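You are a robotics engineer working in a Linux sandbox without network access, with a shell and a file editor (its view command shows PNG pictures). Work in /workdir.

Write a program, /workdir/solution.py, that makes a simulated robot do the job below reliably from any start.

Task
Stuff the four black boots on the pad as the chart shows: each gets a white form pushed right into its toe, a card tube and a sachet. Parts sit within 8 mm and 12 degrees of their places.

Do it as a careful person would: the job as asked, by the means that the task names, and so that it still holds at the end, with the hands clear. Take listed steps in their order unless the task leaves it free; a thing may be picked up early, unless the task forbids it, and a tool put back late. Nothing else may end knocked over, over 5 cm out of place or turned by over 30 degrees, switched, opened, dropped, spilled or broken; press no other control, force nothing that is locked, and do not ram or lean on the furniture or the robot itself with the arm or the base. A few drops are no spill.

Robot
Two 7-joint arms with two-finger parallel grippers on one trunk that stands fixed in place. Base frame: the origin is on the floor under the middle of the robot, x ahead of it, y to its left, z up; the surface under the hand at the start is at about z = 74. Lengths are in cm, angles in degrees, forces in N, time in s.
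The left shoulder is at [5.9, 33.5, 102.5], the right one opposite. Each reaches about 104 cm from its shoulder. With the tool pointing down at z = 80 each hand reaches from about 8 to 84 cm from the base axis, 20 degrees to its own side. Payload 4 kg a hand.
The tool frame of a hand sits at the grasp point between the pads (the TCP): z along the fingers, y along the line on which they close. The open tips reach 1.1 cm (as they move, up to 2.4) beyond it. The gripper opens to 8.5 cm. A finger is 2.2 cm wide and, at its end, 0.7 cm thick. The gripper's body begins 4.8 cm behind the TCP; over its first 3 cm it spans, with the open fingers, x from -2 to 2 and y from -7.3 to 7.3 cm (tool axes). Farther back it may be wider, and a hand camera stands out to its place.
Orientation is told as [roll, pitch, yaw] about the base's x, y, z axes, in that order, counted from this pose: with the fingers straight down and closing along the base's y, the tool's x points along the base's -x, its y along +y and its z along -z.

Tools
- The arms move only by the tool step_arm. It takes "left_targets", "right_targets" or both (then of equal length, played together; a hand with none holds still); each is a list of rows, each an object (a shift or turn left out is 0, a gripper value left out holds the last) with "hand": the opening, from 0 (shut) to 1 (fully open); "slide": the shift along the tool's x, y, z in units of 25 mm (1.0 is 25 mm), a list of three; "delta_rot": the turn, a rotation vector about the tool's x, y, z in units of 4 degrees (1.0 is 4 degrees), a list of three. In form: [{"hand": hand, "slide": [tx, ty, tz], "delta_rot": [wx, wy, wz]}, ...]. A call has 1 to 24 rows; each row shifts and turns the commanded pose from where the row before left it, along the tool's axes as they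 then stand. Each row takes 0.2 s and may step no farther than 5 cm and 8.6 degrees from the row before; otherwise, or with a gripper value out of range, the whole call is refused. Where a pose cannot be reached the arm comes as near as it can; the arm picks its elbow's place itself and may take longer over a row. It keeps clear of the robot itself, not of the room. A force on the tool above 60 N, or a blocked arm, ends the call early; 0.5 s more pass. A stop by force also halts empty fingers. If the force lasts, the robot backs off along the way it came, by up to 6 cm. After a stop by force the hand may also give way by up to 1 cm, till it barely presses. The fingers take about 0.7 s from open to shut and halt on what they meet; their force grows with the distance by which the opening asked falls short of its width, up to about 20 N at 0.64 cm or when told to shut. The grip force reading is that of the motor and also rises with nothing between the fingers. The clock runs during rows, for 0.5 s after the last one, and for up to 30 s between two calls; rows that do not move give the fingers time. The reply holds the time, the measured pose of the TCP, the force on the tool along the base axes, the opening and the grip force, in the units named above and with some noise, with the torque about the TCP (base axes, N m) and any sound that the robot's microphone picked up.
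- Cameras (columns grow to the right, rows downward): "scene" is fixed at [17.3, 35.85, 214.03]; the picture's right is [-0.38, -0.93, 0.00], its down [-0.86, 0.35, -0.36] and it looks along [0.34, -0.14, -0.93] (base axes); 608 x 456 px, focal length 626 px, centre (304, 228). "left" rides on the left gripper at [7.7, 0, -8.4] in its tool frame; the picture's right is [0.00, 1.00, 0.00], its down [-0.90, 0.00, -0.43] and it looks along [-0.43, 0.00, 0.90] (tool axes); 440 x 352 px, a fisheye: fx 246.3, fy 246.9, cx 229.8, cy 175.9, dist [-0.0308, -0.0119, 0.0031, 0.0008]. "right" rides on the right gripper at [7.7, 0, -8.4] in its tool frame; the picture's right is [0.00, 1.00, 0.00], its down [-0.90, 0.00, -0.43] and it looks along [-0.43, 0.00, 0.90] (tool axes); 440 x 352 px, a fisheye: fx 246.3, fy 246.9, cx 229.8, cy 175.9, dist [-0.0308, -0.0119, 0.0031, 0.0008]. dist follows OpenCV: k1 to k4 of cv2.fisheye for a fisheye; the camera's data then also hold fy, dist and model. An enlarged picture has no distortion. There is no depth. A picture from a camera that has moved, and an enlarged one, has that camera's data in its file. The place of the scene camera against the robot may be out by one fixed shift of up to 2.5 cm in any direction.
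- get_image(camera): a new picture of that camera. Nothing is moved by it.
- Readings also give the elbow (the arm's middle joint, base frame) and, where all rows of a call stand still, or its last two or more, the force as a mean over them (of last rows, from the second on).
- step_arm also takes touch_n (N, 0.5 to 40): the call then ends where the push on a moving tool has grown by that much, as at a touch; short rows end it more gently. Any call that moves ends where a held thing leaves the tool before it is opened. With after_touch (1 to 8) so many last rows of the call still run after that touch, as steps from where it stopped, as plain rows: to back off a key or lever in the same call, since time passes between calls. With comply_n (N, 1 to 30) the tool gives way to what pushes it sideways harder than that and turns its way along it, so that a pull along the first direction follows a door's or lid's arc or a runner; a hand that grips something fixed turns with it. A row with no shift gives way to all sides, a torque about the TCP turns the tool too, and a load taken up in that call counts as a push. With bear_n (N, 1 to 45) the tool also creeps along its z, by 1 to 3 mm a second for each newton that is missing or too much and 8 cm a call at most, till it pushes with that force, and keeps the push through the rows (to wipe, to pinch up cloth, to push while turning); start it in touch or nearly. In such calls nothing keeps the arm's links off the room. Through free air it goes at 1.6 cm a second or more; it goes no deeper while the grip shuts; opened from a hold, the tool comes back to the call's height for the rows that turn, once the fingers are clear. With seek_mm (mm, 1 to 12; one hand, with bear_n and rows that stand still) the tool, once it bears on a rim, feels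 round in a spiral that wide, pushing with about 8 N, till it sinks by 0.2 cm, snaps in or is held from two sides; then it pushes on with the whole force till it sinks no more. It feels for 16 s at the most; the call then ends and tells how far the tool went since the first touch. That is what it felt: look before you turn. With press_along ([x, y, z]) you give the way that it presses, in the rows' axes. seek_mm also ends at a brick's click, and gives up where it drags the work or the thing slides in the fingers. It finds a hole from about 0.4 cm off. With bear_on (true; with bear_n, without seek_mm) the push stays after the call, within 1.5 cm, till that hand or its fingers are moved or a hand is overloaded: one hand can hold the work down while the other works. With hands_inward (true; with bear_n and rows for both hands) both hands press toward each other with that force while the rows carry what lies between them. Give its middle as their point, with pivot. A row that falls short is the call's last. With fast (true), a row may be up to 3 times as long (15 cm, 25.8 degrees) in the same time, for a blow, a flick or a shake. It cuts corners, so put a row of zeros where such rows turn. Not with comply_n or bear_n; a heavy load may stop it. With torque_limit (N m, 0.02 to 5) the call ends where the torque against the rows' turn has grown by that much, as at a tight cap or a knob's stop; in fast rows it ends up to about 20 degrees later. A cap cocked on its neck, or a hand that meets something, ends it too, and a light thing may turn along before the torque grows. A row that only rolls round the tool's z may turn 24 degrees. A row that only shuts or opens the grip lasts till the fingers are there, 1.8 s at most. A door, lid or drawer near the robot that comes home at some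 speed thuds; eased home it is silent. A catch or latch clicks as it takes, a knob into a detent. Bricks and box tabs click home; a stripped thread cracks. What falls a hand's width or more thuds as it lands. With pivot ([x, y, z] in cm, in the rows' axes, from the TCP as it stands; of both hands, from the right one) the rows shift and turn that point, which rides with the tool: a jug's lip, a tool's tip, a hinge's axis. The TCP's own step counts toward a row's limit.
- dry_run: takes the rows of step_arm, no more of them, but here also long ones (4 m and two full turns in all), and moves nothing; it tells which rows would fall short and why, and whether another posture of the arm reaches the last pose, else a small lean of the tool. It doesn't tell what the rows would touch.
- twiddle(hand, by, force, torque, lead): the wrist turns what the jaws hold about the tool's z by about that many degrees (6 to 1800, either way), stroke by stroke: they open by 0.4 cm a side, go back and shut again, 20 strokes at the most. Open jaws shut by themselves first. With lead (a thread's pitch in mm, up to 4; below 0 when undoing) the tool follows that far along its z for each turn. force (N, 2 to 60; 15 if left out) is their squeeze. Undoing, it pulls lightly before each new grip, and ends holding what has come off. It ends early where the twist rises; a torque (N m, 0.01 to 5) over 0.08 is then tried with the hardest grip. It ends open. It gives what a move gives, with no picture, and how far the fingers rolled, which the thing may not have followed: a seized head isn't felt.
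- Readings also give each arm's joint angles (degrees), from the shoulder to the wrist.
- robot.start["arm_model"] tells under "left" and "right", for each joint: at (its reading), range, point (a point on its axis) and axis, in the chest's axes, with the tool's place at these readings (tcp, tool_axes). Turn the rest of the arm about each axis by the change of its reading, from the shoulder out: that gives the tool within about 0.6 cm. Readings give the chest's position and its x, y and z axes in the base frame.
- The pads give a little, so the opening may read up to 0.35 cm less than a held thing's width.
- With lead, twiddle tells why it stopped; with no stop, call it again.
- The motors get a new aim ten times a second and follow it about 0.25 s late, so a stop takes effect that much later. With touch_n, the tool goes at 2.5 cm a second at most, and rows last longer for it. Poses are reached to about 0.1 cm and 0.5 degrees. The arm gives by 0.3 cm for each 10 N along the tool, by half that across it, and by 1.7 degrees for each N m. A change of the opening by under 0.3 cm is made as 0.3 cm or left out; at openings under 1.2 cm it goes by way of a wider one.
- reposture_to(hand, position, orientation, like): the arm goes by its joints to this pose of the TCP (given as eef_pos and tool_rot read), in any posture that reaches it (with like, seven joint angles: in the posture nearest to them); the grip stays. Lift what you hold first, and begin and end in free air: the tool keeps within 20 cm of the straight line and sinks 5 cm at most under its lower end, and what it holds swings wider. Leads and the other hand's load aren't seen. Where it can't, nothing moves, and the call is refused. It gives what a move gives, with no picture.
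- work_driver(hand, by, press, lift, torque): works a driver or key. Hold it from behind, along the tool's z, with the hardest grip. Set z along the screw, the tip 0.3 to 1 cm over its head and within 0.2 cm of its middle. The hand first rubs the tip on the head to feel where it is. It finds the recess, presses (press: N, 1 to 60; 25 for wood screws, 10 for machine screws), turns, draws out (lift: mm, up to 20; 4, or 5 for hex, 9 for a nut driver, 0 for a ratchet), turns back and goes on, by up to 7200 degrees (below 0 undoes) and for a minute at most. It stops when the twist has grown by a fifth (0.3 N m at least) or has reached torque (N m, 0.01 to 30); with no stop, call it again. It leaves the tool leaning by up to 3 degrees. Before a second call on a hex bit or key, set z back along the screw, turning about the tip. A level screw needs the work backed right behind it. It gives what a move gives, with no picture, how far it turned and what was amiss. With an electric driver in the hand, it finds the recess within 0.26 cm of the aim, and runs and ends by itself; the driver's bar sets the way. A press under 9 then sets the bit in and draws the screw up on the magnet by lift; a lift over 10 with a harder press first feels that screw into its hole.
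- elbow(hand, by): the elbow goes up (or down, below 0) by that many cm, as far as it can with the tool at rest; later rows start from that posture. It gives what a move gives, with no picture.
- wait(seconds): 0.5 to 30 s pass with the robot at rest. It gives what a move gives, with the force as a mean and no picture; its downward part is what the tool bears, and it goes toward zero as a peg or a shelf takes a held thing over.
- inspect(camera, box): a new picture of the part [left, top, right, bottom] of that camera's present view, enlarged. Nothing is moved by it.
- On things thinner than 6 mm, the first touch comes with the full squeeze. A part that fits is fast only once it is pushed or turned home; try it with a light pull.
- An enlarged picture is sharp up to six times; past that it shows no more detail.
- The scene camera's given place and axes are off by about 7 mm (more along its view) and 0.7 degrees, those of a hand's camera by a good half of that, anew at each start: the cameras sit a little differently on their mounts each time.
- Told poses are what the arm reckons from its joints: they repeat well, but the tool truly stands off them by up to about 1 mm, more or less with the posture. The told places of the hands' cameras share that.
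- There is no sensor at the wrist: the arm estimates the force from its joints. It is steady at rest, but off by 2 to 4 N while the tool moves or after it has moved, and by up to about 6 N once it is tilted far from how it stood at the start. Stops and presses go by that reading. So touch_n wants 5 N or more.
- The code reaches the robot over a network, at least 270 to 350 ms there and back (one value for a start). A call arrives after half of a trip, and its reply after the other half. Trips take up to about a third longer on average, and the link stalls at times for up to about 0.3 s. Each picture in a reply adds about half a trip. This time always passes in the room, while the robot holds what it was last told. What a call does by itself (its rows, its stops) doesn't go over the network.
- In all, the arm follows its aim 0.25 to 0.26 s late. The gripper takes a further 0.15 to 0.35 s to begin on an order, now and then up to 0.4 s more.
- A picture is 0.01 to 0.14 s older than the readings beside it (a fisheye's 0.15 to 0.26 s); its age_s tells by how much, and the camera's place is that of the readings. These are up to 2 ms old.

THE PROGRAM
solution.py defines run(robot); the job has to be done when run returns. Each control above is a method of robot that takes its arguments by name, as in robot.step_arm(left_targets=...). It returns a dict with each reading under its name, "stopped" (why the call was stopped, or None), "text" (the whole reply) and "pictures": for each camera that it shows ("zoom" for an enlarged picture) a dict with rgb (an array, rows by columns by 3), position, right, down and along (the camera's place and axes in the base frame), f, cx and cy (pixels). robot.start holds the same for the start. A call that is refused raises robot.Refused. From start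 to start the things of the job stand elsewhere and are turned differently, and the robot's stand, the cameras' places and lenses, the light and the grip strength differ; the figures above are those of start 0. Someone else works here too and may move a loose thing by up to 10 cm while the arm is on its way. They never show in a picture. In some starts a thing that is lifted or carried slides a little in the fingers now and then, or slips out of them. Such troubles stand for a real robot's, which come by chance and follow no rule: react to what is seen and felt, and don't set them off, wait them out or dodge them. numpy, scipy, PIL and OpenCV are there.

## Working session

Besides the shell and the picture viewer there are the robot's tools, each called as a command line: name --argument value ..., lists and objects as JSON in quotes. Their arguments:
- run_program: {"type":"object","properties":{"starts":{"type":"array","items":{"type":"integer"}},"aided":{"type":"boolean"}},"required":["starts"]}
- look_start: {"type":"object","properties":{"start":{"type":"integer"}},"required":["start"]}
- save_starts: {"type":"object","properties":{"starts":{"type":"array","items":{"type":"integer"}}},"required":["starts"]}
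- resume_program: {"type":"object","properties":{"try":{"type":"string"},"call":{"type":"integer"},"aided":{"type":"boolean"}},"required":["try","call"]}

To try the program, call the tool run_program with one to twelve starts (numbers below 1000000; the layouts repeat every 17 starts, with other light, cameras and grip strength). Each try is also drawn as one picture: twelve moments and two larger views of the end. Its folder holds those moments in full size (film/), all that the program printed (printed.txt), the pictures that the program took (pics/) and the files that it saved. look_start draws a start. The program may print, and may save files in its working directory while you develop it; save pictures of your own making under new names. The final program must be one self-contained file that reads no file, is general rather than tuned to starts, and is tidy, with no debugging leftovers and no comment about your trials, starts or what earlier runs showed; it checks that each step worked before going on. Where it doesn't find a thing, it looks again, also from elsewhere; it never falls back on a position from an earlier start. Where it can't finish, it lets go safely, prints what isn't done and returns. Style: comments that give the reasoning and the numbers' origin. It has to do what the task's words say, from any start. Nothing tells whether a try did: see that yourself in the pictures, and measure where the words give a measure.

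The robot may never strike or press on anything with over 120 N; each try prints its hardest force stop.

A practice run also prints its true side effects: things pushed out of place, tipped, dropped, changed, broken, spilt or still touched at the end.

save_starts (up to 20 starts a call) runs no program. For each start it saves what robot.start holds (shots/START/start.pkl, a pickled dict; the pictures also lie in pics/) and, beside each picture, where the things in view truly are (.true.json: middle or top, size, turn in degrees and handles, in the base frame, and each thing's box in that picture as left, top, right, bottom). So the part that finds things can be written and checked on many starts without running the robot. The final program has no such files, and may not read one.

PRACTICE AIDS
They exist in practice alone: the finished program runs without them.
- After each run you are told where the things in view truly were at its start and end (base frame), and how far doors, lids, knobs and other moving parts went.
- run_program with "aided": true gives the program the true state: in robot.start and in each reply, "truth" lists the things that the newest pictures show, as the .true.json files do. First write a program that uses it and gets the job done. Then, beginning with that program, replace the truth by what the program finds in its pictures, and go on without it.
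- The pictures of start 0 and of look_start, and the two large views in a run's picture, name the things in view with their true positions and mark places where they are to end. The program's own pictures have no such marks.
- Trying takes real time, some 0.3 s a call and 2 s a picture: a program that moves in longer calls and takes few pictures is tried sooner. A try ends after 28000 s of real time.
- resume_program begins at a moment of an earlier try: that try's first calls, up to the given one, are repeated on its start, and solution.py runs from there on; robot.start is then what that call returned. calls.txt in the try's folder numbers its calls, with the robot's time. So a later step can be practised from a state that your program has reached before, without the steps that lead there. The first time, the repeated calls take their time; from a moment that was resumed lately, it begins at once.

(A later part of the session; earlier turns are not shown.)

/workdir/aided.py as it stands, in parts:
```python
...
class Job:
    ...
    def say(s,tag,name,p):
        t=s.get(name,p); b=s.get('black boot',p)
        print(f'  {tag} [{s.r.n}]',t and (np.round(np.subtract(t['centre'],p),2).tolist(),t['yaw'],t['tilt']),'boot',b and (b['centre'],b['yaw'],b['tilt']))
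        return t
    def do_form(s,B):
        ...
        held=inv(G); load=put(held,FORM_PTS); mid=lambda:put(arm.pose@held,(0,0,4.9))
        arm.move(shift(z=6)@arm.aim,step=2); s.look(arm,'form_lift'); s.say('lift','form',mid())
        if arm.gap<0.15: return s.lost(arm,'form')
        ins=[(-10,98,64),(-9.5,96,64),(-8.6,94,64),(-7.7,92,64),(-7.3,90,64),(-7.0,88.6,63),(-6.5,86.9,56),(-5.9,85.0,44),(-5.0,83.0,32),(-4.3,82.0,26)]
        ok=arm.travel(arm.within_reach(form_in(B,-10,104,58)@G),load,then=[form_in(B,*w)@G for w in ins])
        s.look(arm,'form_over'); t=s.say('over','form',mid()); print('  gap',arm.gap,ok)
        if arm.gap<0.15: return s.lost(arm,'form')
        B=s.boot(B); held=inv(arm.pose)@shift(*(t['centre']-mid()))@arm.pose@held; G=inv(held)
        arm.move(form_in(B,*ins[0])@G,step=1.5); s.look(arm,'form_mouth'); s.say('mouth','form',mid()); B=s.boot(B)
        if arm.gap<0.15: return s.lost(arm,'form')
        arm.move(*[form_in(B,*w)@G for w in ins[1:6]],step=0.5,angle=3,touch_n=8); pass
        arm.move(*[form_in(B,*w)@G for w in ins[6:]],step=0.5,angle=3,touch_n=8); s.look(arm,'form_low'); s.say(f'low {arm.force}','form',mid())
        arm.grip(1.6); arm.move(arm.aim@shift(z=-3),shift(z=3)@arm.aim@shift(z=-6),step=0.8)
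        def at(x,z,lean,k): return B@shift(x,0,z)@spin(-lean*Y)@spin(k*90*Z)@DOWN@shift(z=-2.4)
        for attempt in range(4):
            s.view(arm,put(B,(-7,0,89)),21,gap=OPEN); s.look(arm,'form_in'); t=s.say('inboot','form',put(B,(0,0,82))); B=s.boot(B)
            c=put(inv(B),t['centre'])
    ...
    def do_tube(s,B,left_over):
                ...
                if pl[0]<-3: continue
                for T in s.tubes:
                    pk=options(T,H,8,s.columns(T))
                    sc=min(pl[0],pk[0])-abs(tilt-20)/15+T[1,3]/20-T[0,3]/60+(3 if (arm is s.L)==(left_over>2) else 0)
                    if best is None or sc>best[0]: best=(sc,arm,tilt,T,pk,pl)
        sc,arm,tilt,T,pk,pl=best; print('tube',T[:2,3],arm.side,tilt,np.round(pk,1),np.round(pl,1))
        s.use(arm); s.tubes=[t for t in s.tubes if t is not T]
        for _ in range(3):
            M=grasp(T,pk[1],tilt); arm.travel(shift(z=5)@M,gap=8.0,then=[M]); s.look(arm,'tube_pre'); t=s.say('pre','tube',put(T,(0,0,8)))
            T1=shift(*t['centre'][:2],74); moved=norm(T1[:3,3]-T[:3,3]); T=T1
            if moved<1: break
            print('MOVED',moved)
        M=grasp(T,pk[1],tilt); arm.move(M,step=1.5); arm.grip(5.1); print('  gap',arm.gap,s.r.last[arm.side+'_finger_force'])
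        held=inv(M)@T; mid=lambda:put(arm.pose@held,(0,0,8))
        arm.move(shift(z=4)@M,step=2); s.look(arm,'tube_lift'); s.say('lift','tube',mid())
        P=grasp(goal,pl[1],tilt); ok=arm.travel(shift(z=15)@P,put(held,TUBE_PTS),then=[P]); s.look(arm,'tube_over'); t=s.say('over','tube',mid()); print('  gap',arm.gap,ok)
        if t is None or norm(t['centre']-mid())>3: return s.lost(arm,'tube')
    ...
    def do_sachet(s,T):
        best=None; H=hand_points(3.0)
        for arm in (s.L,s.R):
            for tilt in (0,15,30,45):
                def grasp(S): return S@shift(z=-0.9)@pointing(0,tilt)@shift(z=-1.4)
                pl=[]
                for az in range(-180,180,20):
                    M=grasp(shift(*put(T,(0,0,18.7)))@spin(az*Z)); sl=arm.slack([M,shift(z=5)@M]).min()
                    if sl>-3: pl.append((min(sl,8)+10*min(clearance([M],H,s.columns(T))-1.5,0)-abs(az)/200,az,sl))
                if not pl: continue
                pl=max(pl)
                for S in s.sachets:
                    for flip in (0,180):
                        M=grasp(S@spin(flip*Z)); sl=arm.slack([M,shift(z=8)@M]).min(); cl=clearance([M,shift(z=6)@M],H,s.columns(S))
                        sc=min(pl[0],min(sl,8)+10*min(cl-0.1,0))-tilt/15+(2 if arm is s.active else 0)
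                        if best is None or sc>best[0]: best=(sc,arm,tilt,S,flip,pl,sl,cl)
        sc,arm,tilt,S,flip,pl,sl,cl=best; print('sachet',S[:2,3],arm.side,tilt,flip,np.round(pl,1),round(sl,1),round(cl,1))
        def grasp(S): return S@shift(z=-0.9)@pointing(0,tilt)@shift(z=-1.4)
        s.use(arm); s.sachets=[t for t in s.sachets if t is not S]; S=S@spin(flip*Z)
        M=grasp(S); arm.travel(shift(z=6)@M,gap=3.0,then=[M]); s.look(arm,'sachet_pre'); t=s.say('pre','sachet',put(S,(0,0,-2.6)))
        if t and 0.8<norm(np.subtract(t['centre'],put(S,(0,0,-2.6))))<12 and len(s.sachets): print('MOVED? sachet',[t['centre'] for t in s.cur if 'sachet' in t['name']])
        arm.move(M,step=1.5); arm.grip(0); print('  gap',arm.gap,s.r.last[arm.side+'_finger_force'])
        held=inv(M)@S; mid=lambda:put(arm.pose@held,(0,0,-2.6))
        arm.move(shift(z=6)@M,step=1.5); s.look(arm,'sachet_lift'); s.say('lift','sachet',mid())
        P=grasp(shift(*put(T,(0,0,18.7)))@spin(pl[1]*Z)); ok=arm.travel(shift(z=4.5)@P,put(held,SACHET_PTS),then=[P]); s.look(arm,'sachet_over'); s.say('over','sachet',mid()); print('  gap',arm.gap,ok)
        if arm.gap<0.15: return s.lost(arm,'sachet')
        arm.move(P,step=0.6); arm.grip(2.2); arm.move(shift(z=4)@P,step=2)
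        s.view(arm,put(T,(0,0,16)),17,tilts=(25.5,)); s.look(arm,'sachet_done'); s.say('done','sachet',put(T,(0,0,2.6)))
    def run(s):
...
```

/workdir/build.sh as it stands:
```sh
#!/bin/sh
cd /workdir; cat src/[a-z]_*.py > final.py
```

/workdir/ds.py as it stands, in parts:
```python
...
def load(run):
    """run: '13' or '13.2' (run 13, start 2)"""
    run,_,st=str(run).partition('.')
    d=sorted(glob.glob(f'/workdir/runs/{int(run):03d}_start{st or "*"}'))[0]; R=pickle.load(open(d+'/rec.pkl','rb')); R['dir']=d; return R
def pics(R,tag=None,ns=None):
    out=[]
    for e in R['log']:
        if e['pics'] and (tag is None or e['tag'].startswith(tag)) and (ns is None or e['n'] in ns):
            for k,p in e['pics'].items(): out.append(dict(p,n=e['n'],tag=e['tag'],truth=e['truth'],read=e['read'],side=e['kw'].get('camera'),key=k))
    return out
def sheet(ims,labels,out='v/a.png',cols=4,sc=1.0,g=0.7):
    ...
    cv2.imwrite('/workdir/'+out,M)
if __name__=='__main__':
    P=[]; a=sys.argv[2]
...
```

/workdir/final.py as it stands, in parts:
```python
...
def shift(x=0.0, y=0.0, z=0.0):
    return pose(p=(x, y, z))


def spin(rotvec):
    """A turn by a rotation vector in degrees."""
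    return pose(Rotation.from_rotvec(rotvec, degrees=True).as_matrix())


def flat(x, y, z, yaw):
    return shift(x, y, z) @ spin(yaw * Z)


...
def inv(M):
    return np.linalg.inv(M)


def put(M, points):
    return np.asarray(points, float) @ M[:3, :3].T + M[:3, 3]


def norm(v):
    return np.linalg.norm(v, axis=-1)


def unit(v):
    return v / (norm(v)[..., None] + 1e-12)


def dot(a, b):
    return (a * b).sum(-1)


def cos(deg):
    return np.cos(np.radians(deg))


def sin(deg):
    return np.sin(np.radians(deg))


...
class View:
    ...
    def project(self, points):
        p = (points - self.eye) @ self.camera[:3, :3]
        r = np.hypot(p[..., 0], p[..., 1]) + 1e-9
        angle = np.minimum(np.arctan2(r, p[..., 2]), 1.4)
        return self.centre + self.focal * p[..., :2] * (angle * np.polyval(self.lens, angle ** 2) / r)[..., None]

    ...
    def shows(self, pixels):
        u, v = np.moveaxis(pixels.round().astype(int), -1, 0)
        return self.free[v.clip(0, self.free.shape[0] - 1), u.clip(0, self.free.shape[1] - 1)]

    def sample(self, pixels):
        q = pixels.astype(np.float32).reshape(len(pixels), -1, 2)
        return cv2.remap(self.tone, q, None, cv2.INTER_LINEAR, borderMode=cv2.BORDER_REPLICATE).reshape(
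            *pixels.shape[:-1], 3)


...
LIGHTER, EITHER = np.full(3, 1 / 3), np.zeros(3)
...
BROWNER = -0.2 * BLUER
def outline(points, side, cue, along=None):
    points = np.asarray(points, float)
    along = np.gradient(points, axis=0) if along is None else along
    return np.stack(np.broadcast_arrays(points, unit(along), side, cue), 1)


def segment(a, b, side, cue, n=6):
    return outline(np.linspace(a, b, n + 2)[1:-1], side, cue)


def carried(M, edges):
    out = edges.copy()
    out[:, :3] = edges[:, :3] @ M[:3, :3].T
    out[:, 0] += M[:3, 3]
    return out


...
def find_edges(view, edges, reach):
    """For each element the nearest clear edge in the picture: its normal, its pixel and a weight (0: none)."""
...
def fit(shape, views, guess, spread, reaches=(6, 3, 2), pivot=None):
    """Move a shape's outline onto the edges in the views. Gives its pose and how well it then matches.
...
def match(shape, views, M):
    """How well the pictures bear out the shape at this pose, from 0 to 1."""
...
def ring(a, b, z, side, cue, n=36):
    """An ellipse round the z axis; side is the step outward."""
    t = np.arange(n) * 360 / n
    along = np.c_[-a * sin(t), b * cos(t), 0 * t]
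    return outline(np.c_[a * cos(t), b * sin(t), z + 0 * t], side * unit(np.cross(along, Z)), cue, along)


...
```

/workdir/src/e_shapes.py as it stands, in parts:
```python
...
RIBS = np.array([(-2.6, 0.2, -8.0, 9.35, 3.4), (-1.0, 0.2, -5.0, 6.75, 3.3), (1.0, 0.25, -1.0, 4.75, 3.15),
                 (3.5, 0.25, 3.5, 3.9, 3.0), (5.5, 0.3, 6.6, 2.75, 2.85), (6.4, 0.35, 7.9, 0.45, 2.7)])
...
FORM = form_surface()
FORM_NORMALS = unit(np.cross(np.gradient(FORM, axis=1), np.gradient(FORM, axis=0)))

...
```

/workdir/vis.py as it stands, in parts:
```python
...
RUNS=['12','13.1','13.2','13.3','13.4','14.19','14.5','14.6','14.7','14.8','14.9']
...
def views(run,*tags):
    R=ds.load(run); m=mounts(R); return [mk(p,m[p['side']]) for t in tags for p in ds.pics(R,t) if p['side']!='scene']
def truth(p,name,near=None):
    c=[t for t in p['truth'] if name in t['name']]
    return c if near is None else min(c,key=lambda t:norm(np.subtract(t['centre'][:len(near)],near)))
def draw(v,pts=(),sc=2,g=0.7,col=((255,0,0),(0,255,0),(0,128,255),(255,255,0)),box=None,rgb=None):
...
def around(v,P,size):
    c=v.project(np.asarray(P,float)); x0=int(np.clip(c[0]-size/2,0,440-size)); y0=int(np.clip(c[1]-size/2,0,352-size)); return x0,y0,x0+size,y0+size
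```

```bash
cd /workdir && python - <<'EOF'
s=open('src/e_shapes.py').read()
a=s.index("RIBS = "); b=s.index("FORM_NORMALS = ")
s=s[:a]+'''RIBS = [(-2.5, 0.2, -8.0, 9.35, 3.33), (-1.15, 0.2, -4.6, 6.35, 3.23), (1.0, 0.25, -1.3, 4.55, 3.13),
        (3.5, 0.25, 3.5, 3.8, 2.9), (5.45, 0.3, 6.55, 2.95, 2.7), (6.3, 0.35, 7.9, 0.5, 2.4)]


def form_surface():
    foot_x, foot_z, crest_x, crest_z, width = PchipInterpolator(range(6), RIBS)(np.linspace(0, 5, 21)).T[..., None]
    t = np.linspace(2, 178, 31)
    aside, rise = np.sign(cos(t)) * abs(cos(t)) ** 0.87, sin(t) ** 0.87  # a little squarer than an ellipse
    return np.stack([foot_x + (crest_x - foot_x) * rise ** 0.53, width * aside, foot_z + (crest_z - foot_z) * rise], -1)


FORM = form_surface()
'''+s[b:]
open('src/e_shapes.py','w').write(s)
EOF
./build.sh; cat > t.py <<'EOF'
from vis import *
ims=[]
for run in ('13.1','14.9'):
    for tag,k in (('rack',0),('sachet_pre',0),('sachet_pre',2 if run=='13.1' else 1),('sachet_lift',0)):
        v=views(run,tag)[k]; S=[t for t in truth(v.p,'sachet') if t['centre'][2]<78]
        c=np.mean([t['centre'] for t in S],0) if S else (38,-12,77)
        P=np.vstack([put(flat(*t['centre'][:2],0,t['yaw']),[(-2,0,79.7),(2,0,79.7)]) for t in S])
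        ims.append(draw(v,[P],sc=2,g=0.8,box=around(v,c,196)))
for run,k in (('13.1',0),('14.9',0),('14.7',0),('14.19',0)):
    v=views(run,'sachet_done')[k]; t=truth(v.p,'tube',put(v.camera,(0,0,25))); ims.append(draw(v,[],sc=4,g=0.45,box=around(v,np.add(t['centre'],(0,0,6)),98)))
for run,k in (('13.1',0),('14.9',0),('14.5',0),('14.5',3)):
    v=views(run,'sachet_over')[k]; ims.append(draw(v,[],sc=2,g=0.7,box=(132,110,328,306)))
ds.sheet(ims,['']*20,cols=4,g=1)
EOF
python t.py
```

```text
(no output)
```

View /workdir/v/a.png

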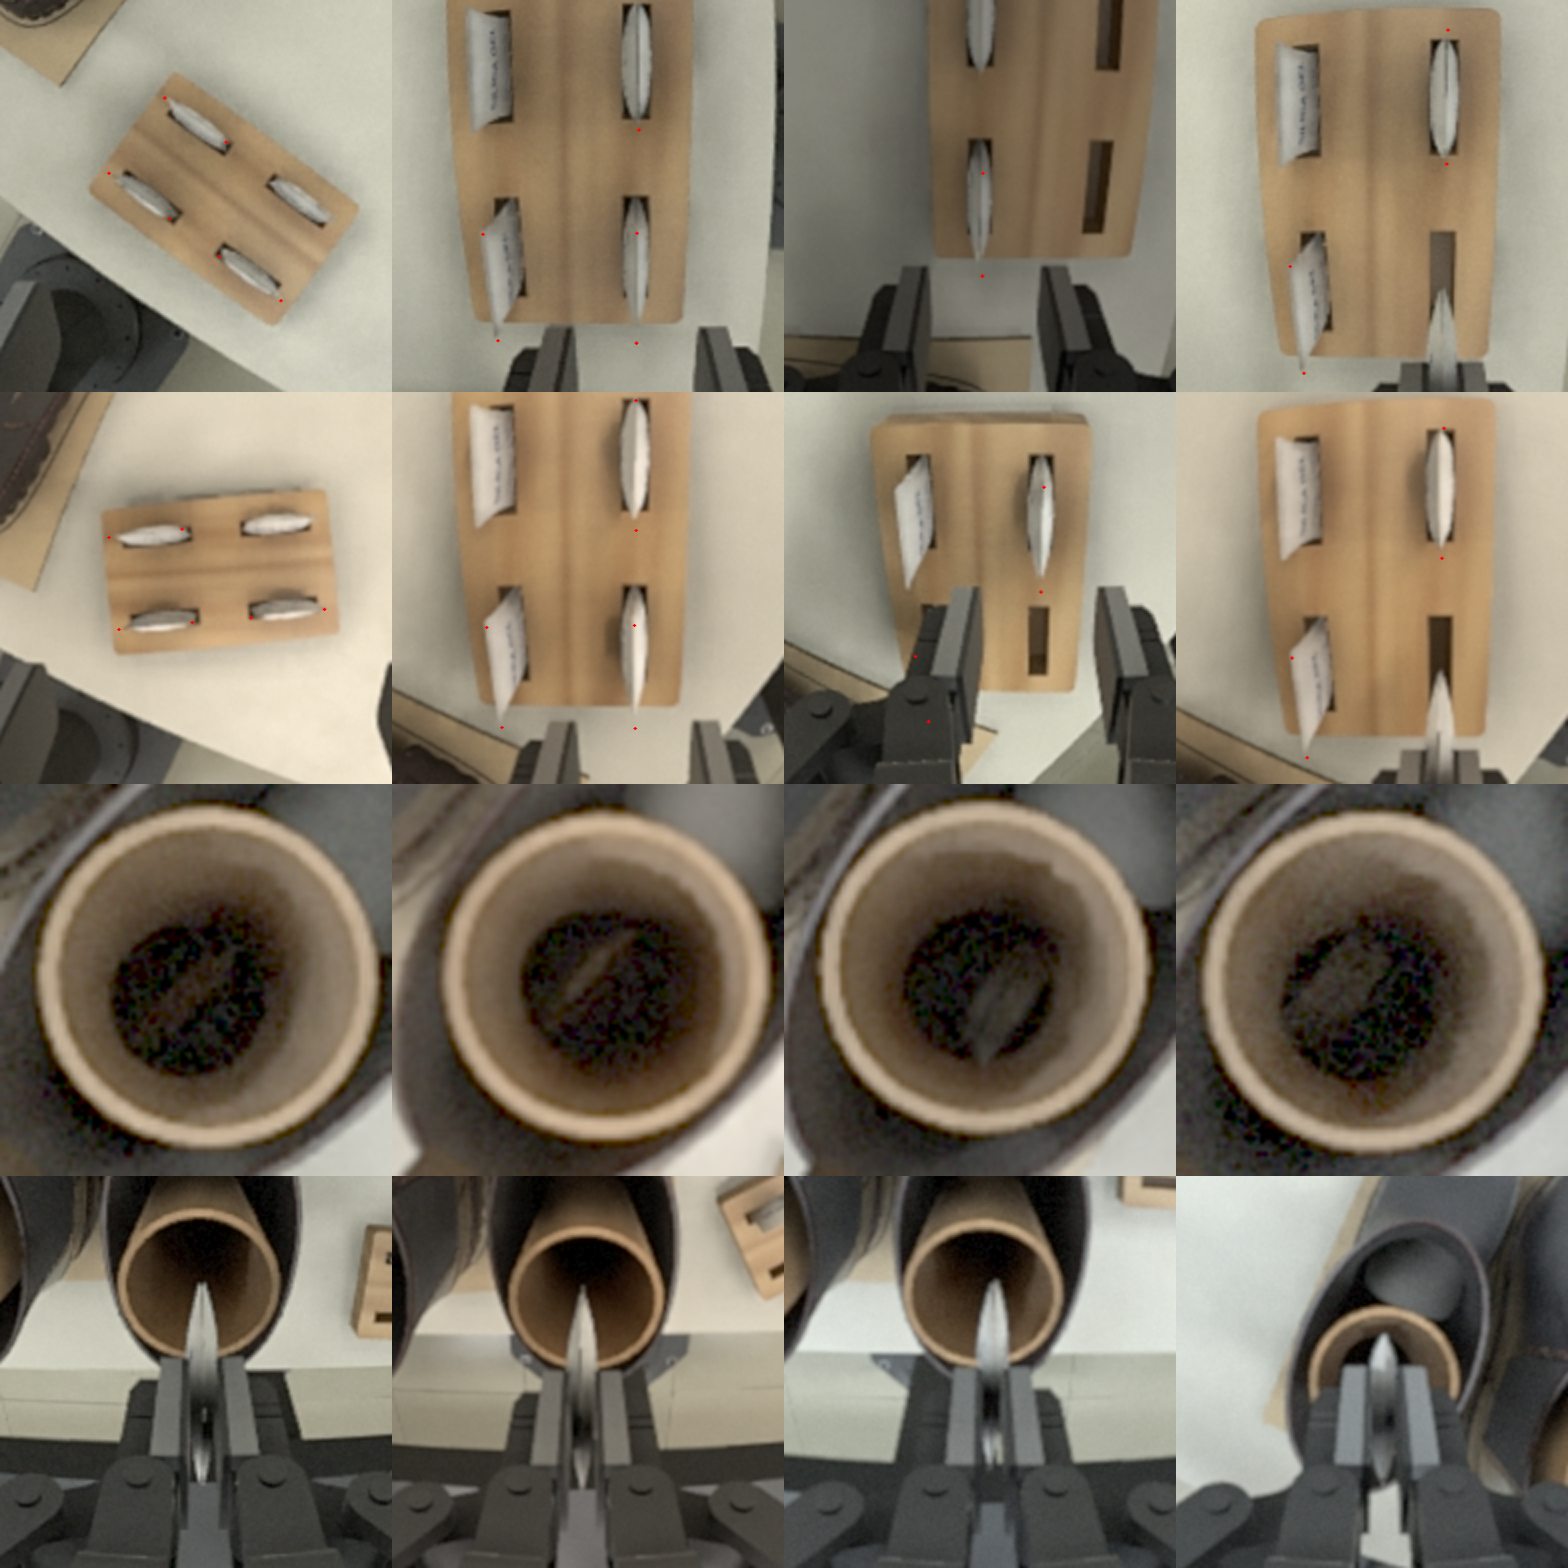

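```bash
cd /workdir && cat > shapefit.py <<'EOF'
from vis import *
def shapefit(make,q0,inst,spread,reaches=(4,3,2,2),lam=5):
    q=np.array(q0,float); cur=[M for v,M in inst]
    for reach in reaches:
        if spread is not None: cur=[fit(lambda e:make(q,e),[v],M0,spread,(3,2))[0] for v,M0 in inst]
        A=[];b=[];W=[];mt=[]
        for (v,_),M in zip(inst,cur):
            eye=put(inv(M),v.eye); E=carried(M,make(q,eye)); ac,px,w=find_edges(v,E,reach); at=v.project(E[:,0]); J=[]
            for k in range(len(q)):
                E2=carried(M,make(q+1e-4*np.eye(len(q))[k],eye)); J.append(dot(v.project(E2[:,0])-at,ac)/1e-4 if len(E2)==len(E) else np.zeros(len(E)))
            A.append(np.clip(np.array(J).T,-100,100)); b.append(dot(px-at,ac)); W.append(w); mt.append(match(lambda e:make(q,e),[v],M))
        A,b,W=np.vstack(A),np.concatenate(b),np.concatenate(W); d=np.zeros(len(q))
        for _ in range(10):
            r=b-A@d; w=W**2/(1+(r*W/0.4)**2); d=np.linalg.solve(A.T@(A*w[:,None])+lam*np.eye(len(q)),A.T@(w*b)-lam*(q-q0))
        q+=d
    print(len(inst),q.round(3).tolist(),'res',round(np.average(abs(r),weights=W),2),'w',W.mean().round(2),'match',np.percentile(mt,[0,10,50,100])); return q
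def rack_truth(R):
    T={}
    for p in ds.pics(R,'survey'):
        for t in truth(p,'sachet'): T[tuple(t['centre'])]=t
    P=np.array(list(T)); i=max(range(3),key=lambda i:norm(P[i-1]-P[i-2])); c=(P[i-1]+P[i-2])/2 if len(P)==3 else P.mean(0)
    return flat(c[0],c[1],74,list(T.values())[0]['yaw'])
if __name__=='__main__':
    def rim(q,eye):
        out=[]
        for a,b,z,side,cue in ((q[1],q[2],q[3],0.6,LIGHTER),(q[4],q[5],q[6],0.1,EITHER)):
            E=ring(a,b,z,side,cue); c=E[:,0,0]/a; E[:,0,2]+=q[7]*c*c+q[8]*c; E[:,0,1]*=1+q[9]*c+q[10]*c*c; E[:,0,0]+=q[0]; out.append(E)
        return np.vstack(out)
    def tube(q,eye):
        R,r,H=q; o=ring(R,R,H,-0.4,BROWNER); near=dot(eye[:2]-o[:,0,:2],o[:,0,:2])>0; o[near,3]=LIGHTER
        return np.vstack([o,ring(r,r,H,0.1,LIGHTER)])
    def rack(q,eye):
        a,b,h,sa,sb,ox,oy=q; E=[]
        for sx,sy in itertools.product((-1,1),repeat=2):
            m=np.diag([sx,sy,1,1]); e=put(m,eye)
            E+=[carried(m,segment((a,0,0 if e[0]>a else h),(a,b-.3,0 if e[0]>a else h),-0.5*X,BROWNER,4)),carried(m,segment((0,b,0 if e[1]>b else h),(a-.3,b,0 if e[1]>b else h),-0.5*Y,BROWNER,5))]
            for k in (-1,1): E+=[carried(m,segment((ox-sa,oy+k*sb,h),(ox+sa,oy+k*sb,h),0.1*k*Y,LIGHTER,4)),carried(m,segment((ox+k*sa,oy-sb,h),(ox+k*sa,oy+sb,h),0.1*k*X,LIGHTER,2))]
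        return np.vstack(E)
    I={k:[] for k in 'rtks'}
    for run in RUNS:
        R=ds.load(run); K=rack_truth(R)
        for v in views(run,'rim','survey','form_mouth'):
            for t in truth(v.p,'black boot'):
                M=flat(*t['centre'][:2],0,t['yaw']); c=put(M,(-6.6,0,91))
                if v.shows(v.project(c)) and norm(c-v.eye)<33 and unit(v.eye-c)[2]>0.75: I['r'].append((v,M))
        for v in views(run,'tube_pre','surveyright','tubes'):
            for t in truth(v.p,'tube'):
                M=shift(*t['centre'][:2],74); c=put(M,(0,0,16))
                if t['centre'][2]<83 and v.shows(v.project(c)) and norm(c-v.eye)<35: I['t'].append((v,M))
        for v in views(run,'rack','sachet_pre','sachet_lift','tube_pre'):
            if v.shows(v.project(K[:3,3])) and norm(K[:3,3]-v.eye)<35: I['k'].append((v,K))
    shapefit(rim,[-6.62,5.95,3.63,90.9,6.25,3.9,90.9,.9,.14,0,0],I['r'][::2],(.04,.08,0,0,0,.3))
    shapefit(tube,[2.8,2.5,16],I['t'],(.04,.04,0,0,0,0))
    shapefit(rack,[7,4.3,2.5,2.15,.5,3.6,2.5],I['k'],(.04,.04,0,0,0,.3),(8,6,4,3,2,2))
    for side in ('left','right'):
        D=[]
        for v,M in I['t']:
            if v.p['side']==side and v.p['tag']=='tube_pre' and norm(put(M,(0,0,16))-v.eye)<20:
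                F,m=fit(lambda e:tube([2.8,2.5,16],e),[v],M,(1,1,0,0,0,0)); D.append(F[:2,3]-M[:2,3])
        print(side,np.mean(D,0),np.std(D,0),np.abs(D).max(0))
EOF
time python shapefit.py
```

```text
130 [-6.714, 5.968, 3.655, 91.033, 6.122, 3.843, 90.698, 0.816, 0.18, -0.005, 0.046] res 0.57 w 0.66 match [0.39 0.58 0.68 0.9 ]
149 [2.761, 2.485, 15.972] res 0.35 w 0.64 match [0.61 0.69 0.79 0.97]
61 [6.949, 4.466, 2.162, 2.134, 0.498, 3.583, 2.459] res 0.37 w 0.45 match [0.57 0.63 0.7  0.86]
left [-0.09 -0.01] [0.12 0.06] [0.36 0.14]
right [-0.   -0.06] [0.09 0.11] [0.25 0.19]
real	0m47.044s
user	0m45.835s
sys	0m1.260s
```

```bash
cd /workdir && cat > t.py <<'EOF'
from shapefit import *
def rim(q,eye):
    E=ring(q[1],q[2],q[3],1,LIGHTER); c=E[:,0,0]/q[1]; P=E[:,0]+np.c_[q[0]+0*c,E[:,0,1]*(q[6]*c+q[7]*c*c),q[4]*c*c+q[5]*c]
    along=np.roll(P,-1,0)-np.roll(P,1,0); out=unit(np.cross(along,eye-P))
    return np.vstack([outline(P-q[8]*out,0.6*out,LIGHTER,along),outline(P+q[9]*out,0.1*out,EITHER,along)])
I=[]
for run in RUNS:
    for v in views(run,'rim','survey','form_mouth'):
        for t in truth(v.p,'black boot'):
            M=flat(*t['centre'][:2],0,t['yaw']); c=put(M,(-6.6,0,91))
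            if v.shows(v.project(c)) and norm(c-v.eye)<33 and unit(v.eye-c)[2]>0.75: I.append((v,M,t['name']))
q=shapefit(rim,[-6.7,6.08,3.77,90.9,.85,.16,0,0,.14,.14],[i[:2] for i in I[::2]],(.04,.08,0,0,0,.3))
for name in ('left','right'):
    D=[]
    for v,M,n in I:
        if name in n and v.p['tag']=='rim' and norm(put(M,(-6.6,0,91))-v.eye)<21:
            F,m=fit(lambda e:rim(q,e),[v],M@shift(.3,.3)@spin(2*Z),(1,1,0,0,0,4),pivot=M@shift(-6.7)); D.append(np.r_[six(shift(6.7)@inv(M)@F@shift(-6.7))[[0,1,5]],m])
    print(name,len(D),np.mean(D,0),np.std(D,0),np.abs(D-np.mean(D,0)).max(0))
EOF
time python t.py
```

```text
130 [-6.76, 6.121, 3.849, 90.983, 0.74, 0.243, 0.01, 0.012, 0.173, 0.067] res 0.61 w 0.6 match [0.48 0.55 0.62 0.87]
left 22 [0.02 0.14 0.26 0.67] [0.05 0.09 0.33 0.04] [0.1  0.22 0.55 0.08]
right 22 [-0.   -0.06  0.3   0.65] [0.06 0.09 0.84 0.09] [0.11 0.26 3.35 0.32]
real	0m15.534s
user	0m14.899s
sys	0m0.533s
```

```bash
cd /workdir && cat > t.py <<'EOF'
from shapefit import *
# unrolled mean profile across the rim, top views
ims=[]
t=np.arange(0,360,2.); off=np.arange(-0.9,0.91,0.02)
C=np.c_[-6.7+6.07*cos(t),3.77*sin(t),90.9+.8*cos(t)**2+.18*cos(t)]; along=np.roll(C,-1,0)-np.roll(C,1,0)
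acc={}
for run in RUNS:
    V=views(run,'rim')
    for k,v in enumerate(V):
        tb=truth(v.p,'black boot',v.eye[:2]+(7,0)); M=flat(*tb['centre'][:2],0,tb['yaw']); eye=put(inv(M),v.eye); out=unit(np.cross(along,eye-C))
        P=put(M,C[:,None]+off[None,:,None]*out[:,None]); acc.setdefault(k,[]).append(v.sample(v.project(P)))
for k in range(4):
    for im in (np.mean(acc[k],0),acc[k][2]):
        im=np.clip((im.swapaxes(0,1)-60)*2,0,255).astype(np.uint8); im=cv2.resize(im,None,fx=4,fy=3); im[[45*3+1],::4]=(0,255,0); ims.append(im)
ds.sheet(ims,[f'boot {k//2}' for k in range(8)],cols=2,g=1)
EOF
time python t.py
```

```text
real	0m2.011s
user	0m1.877s
sys	0m0.246s
```

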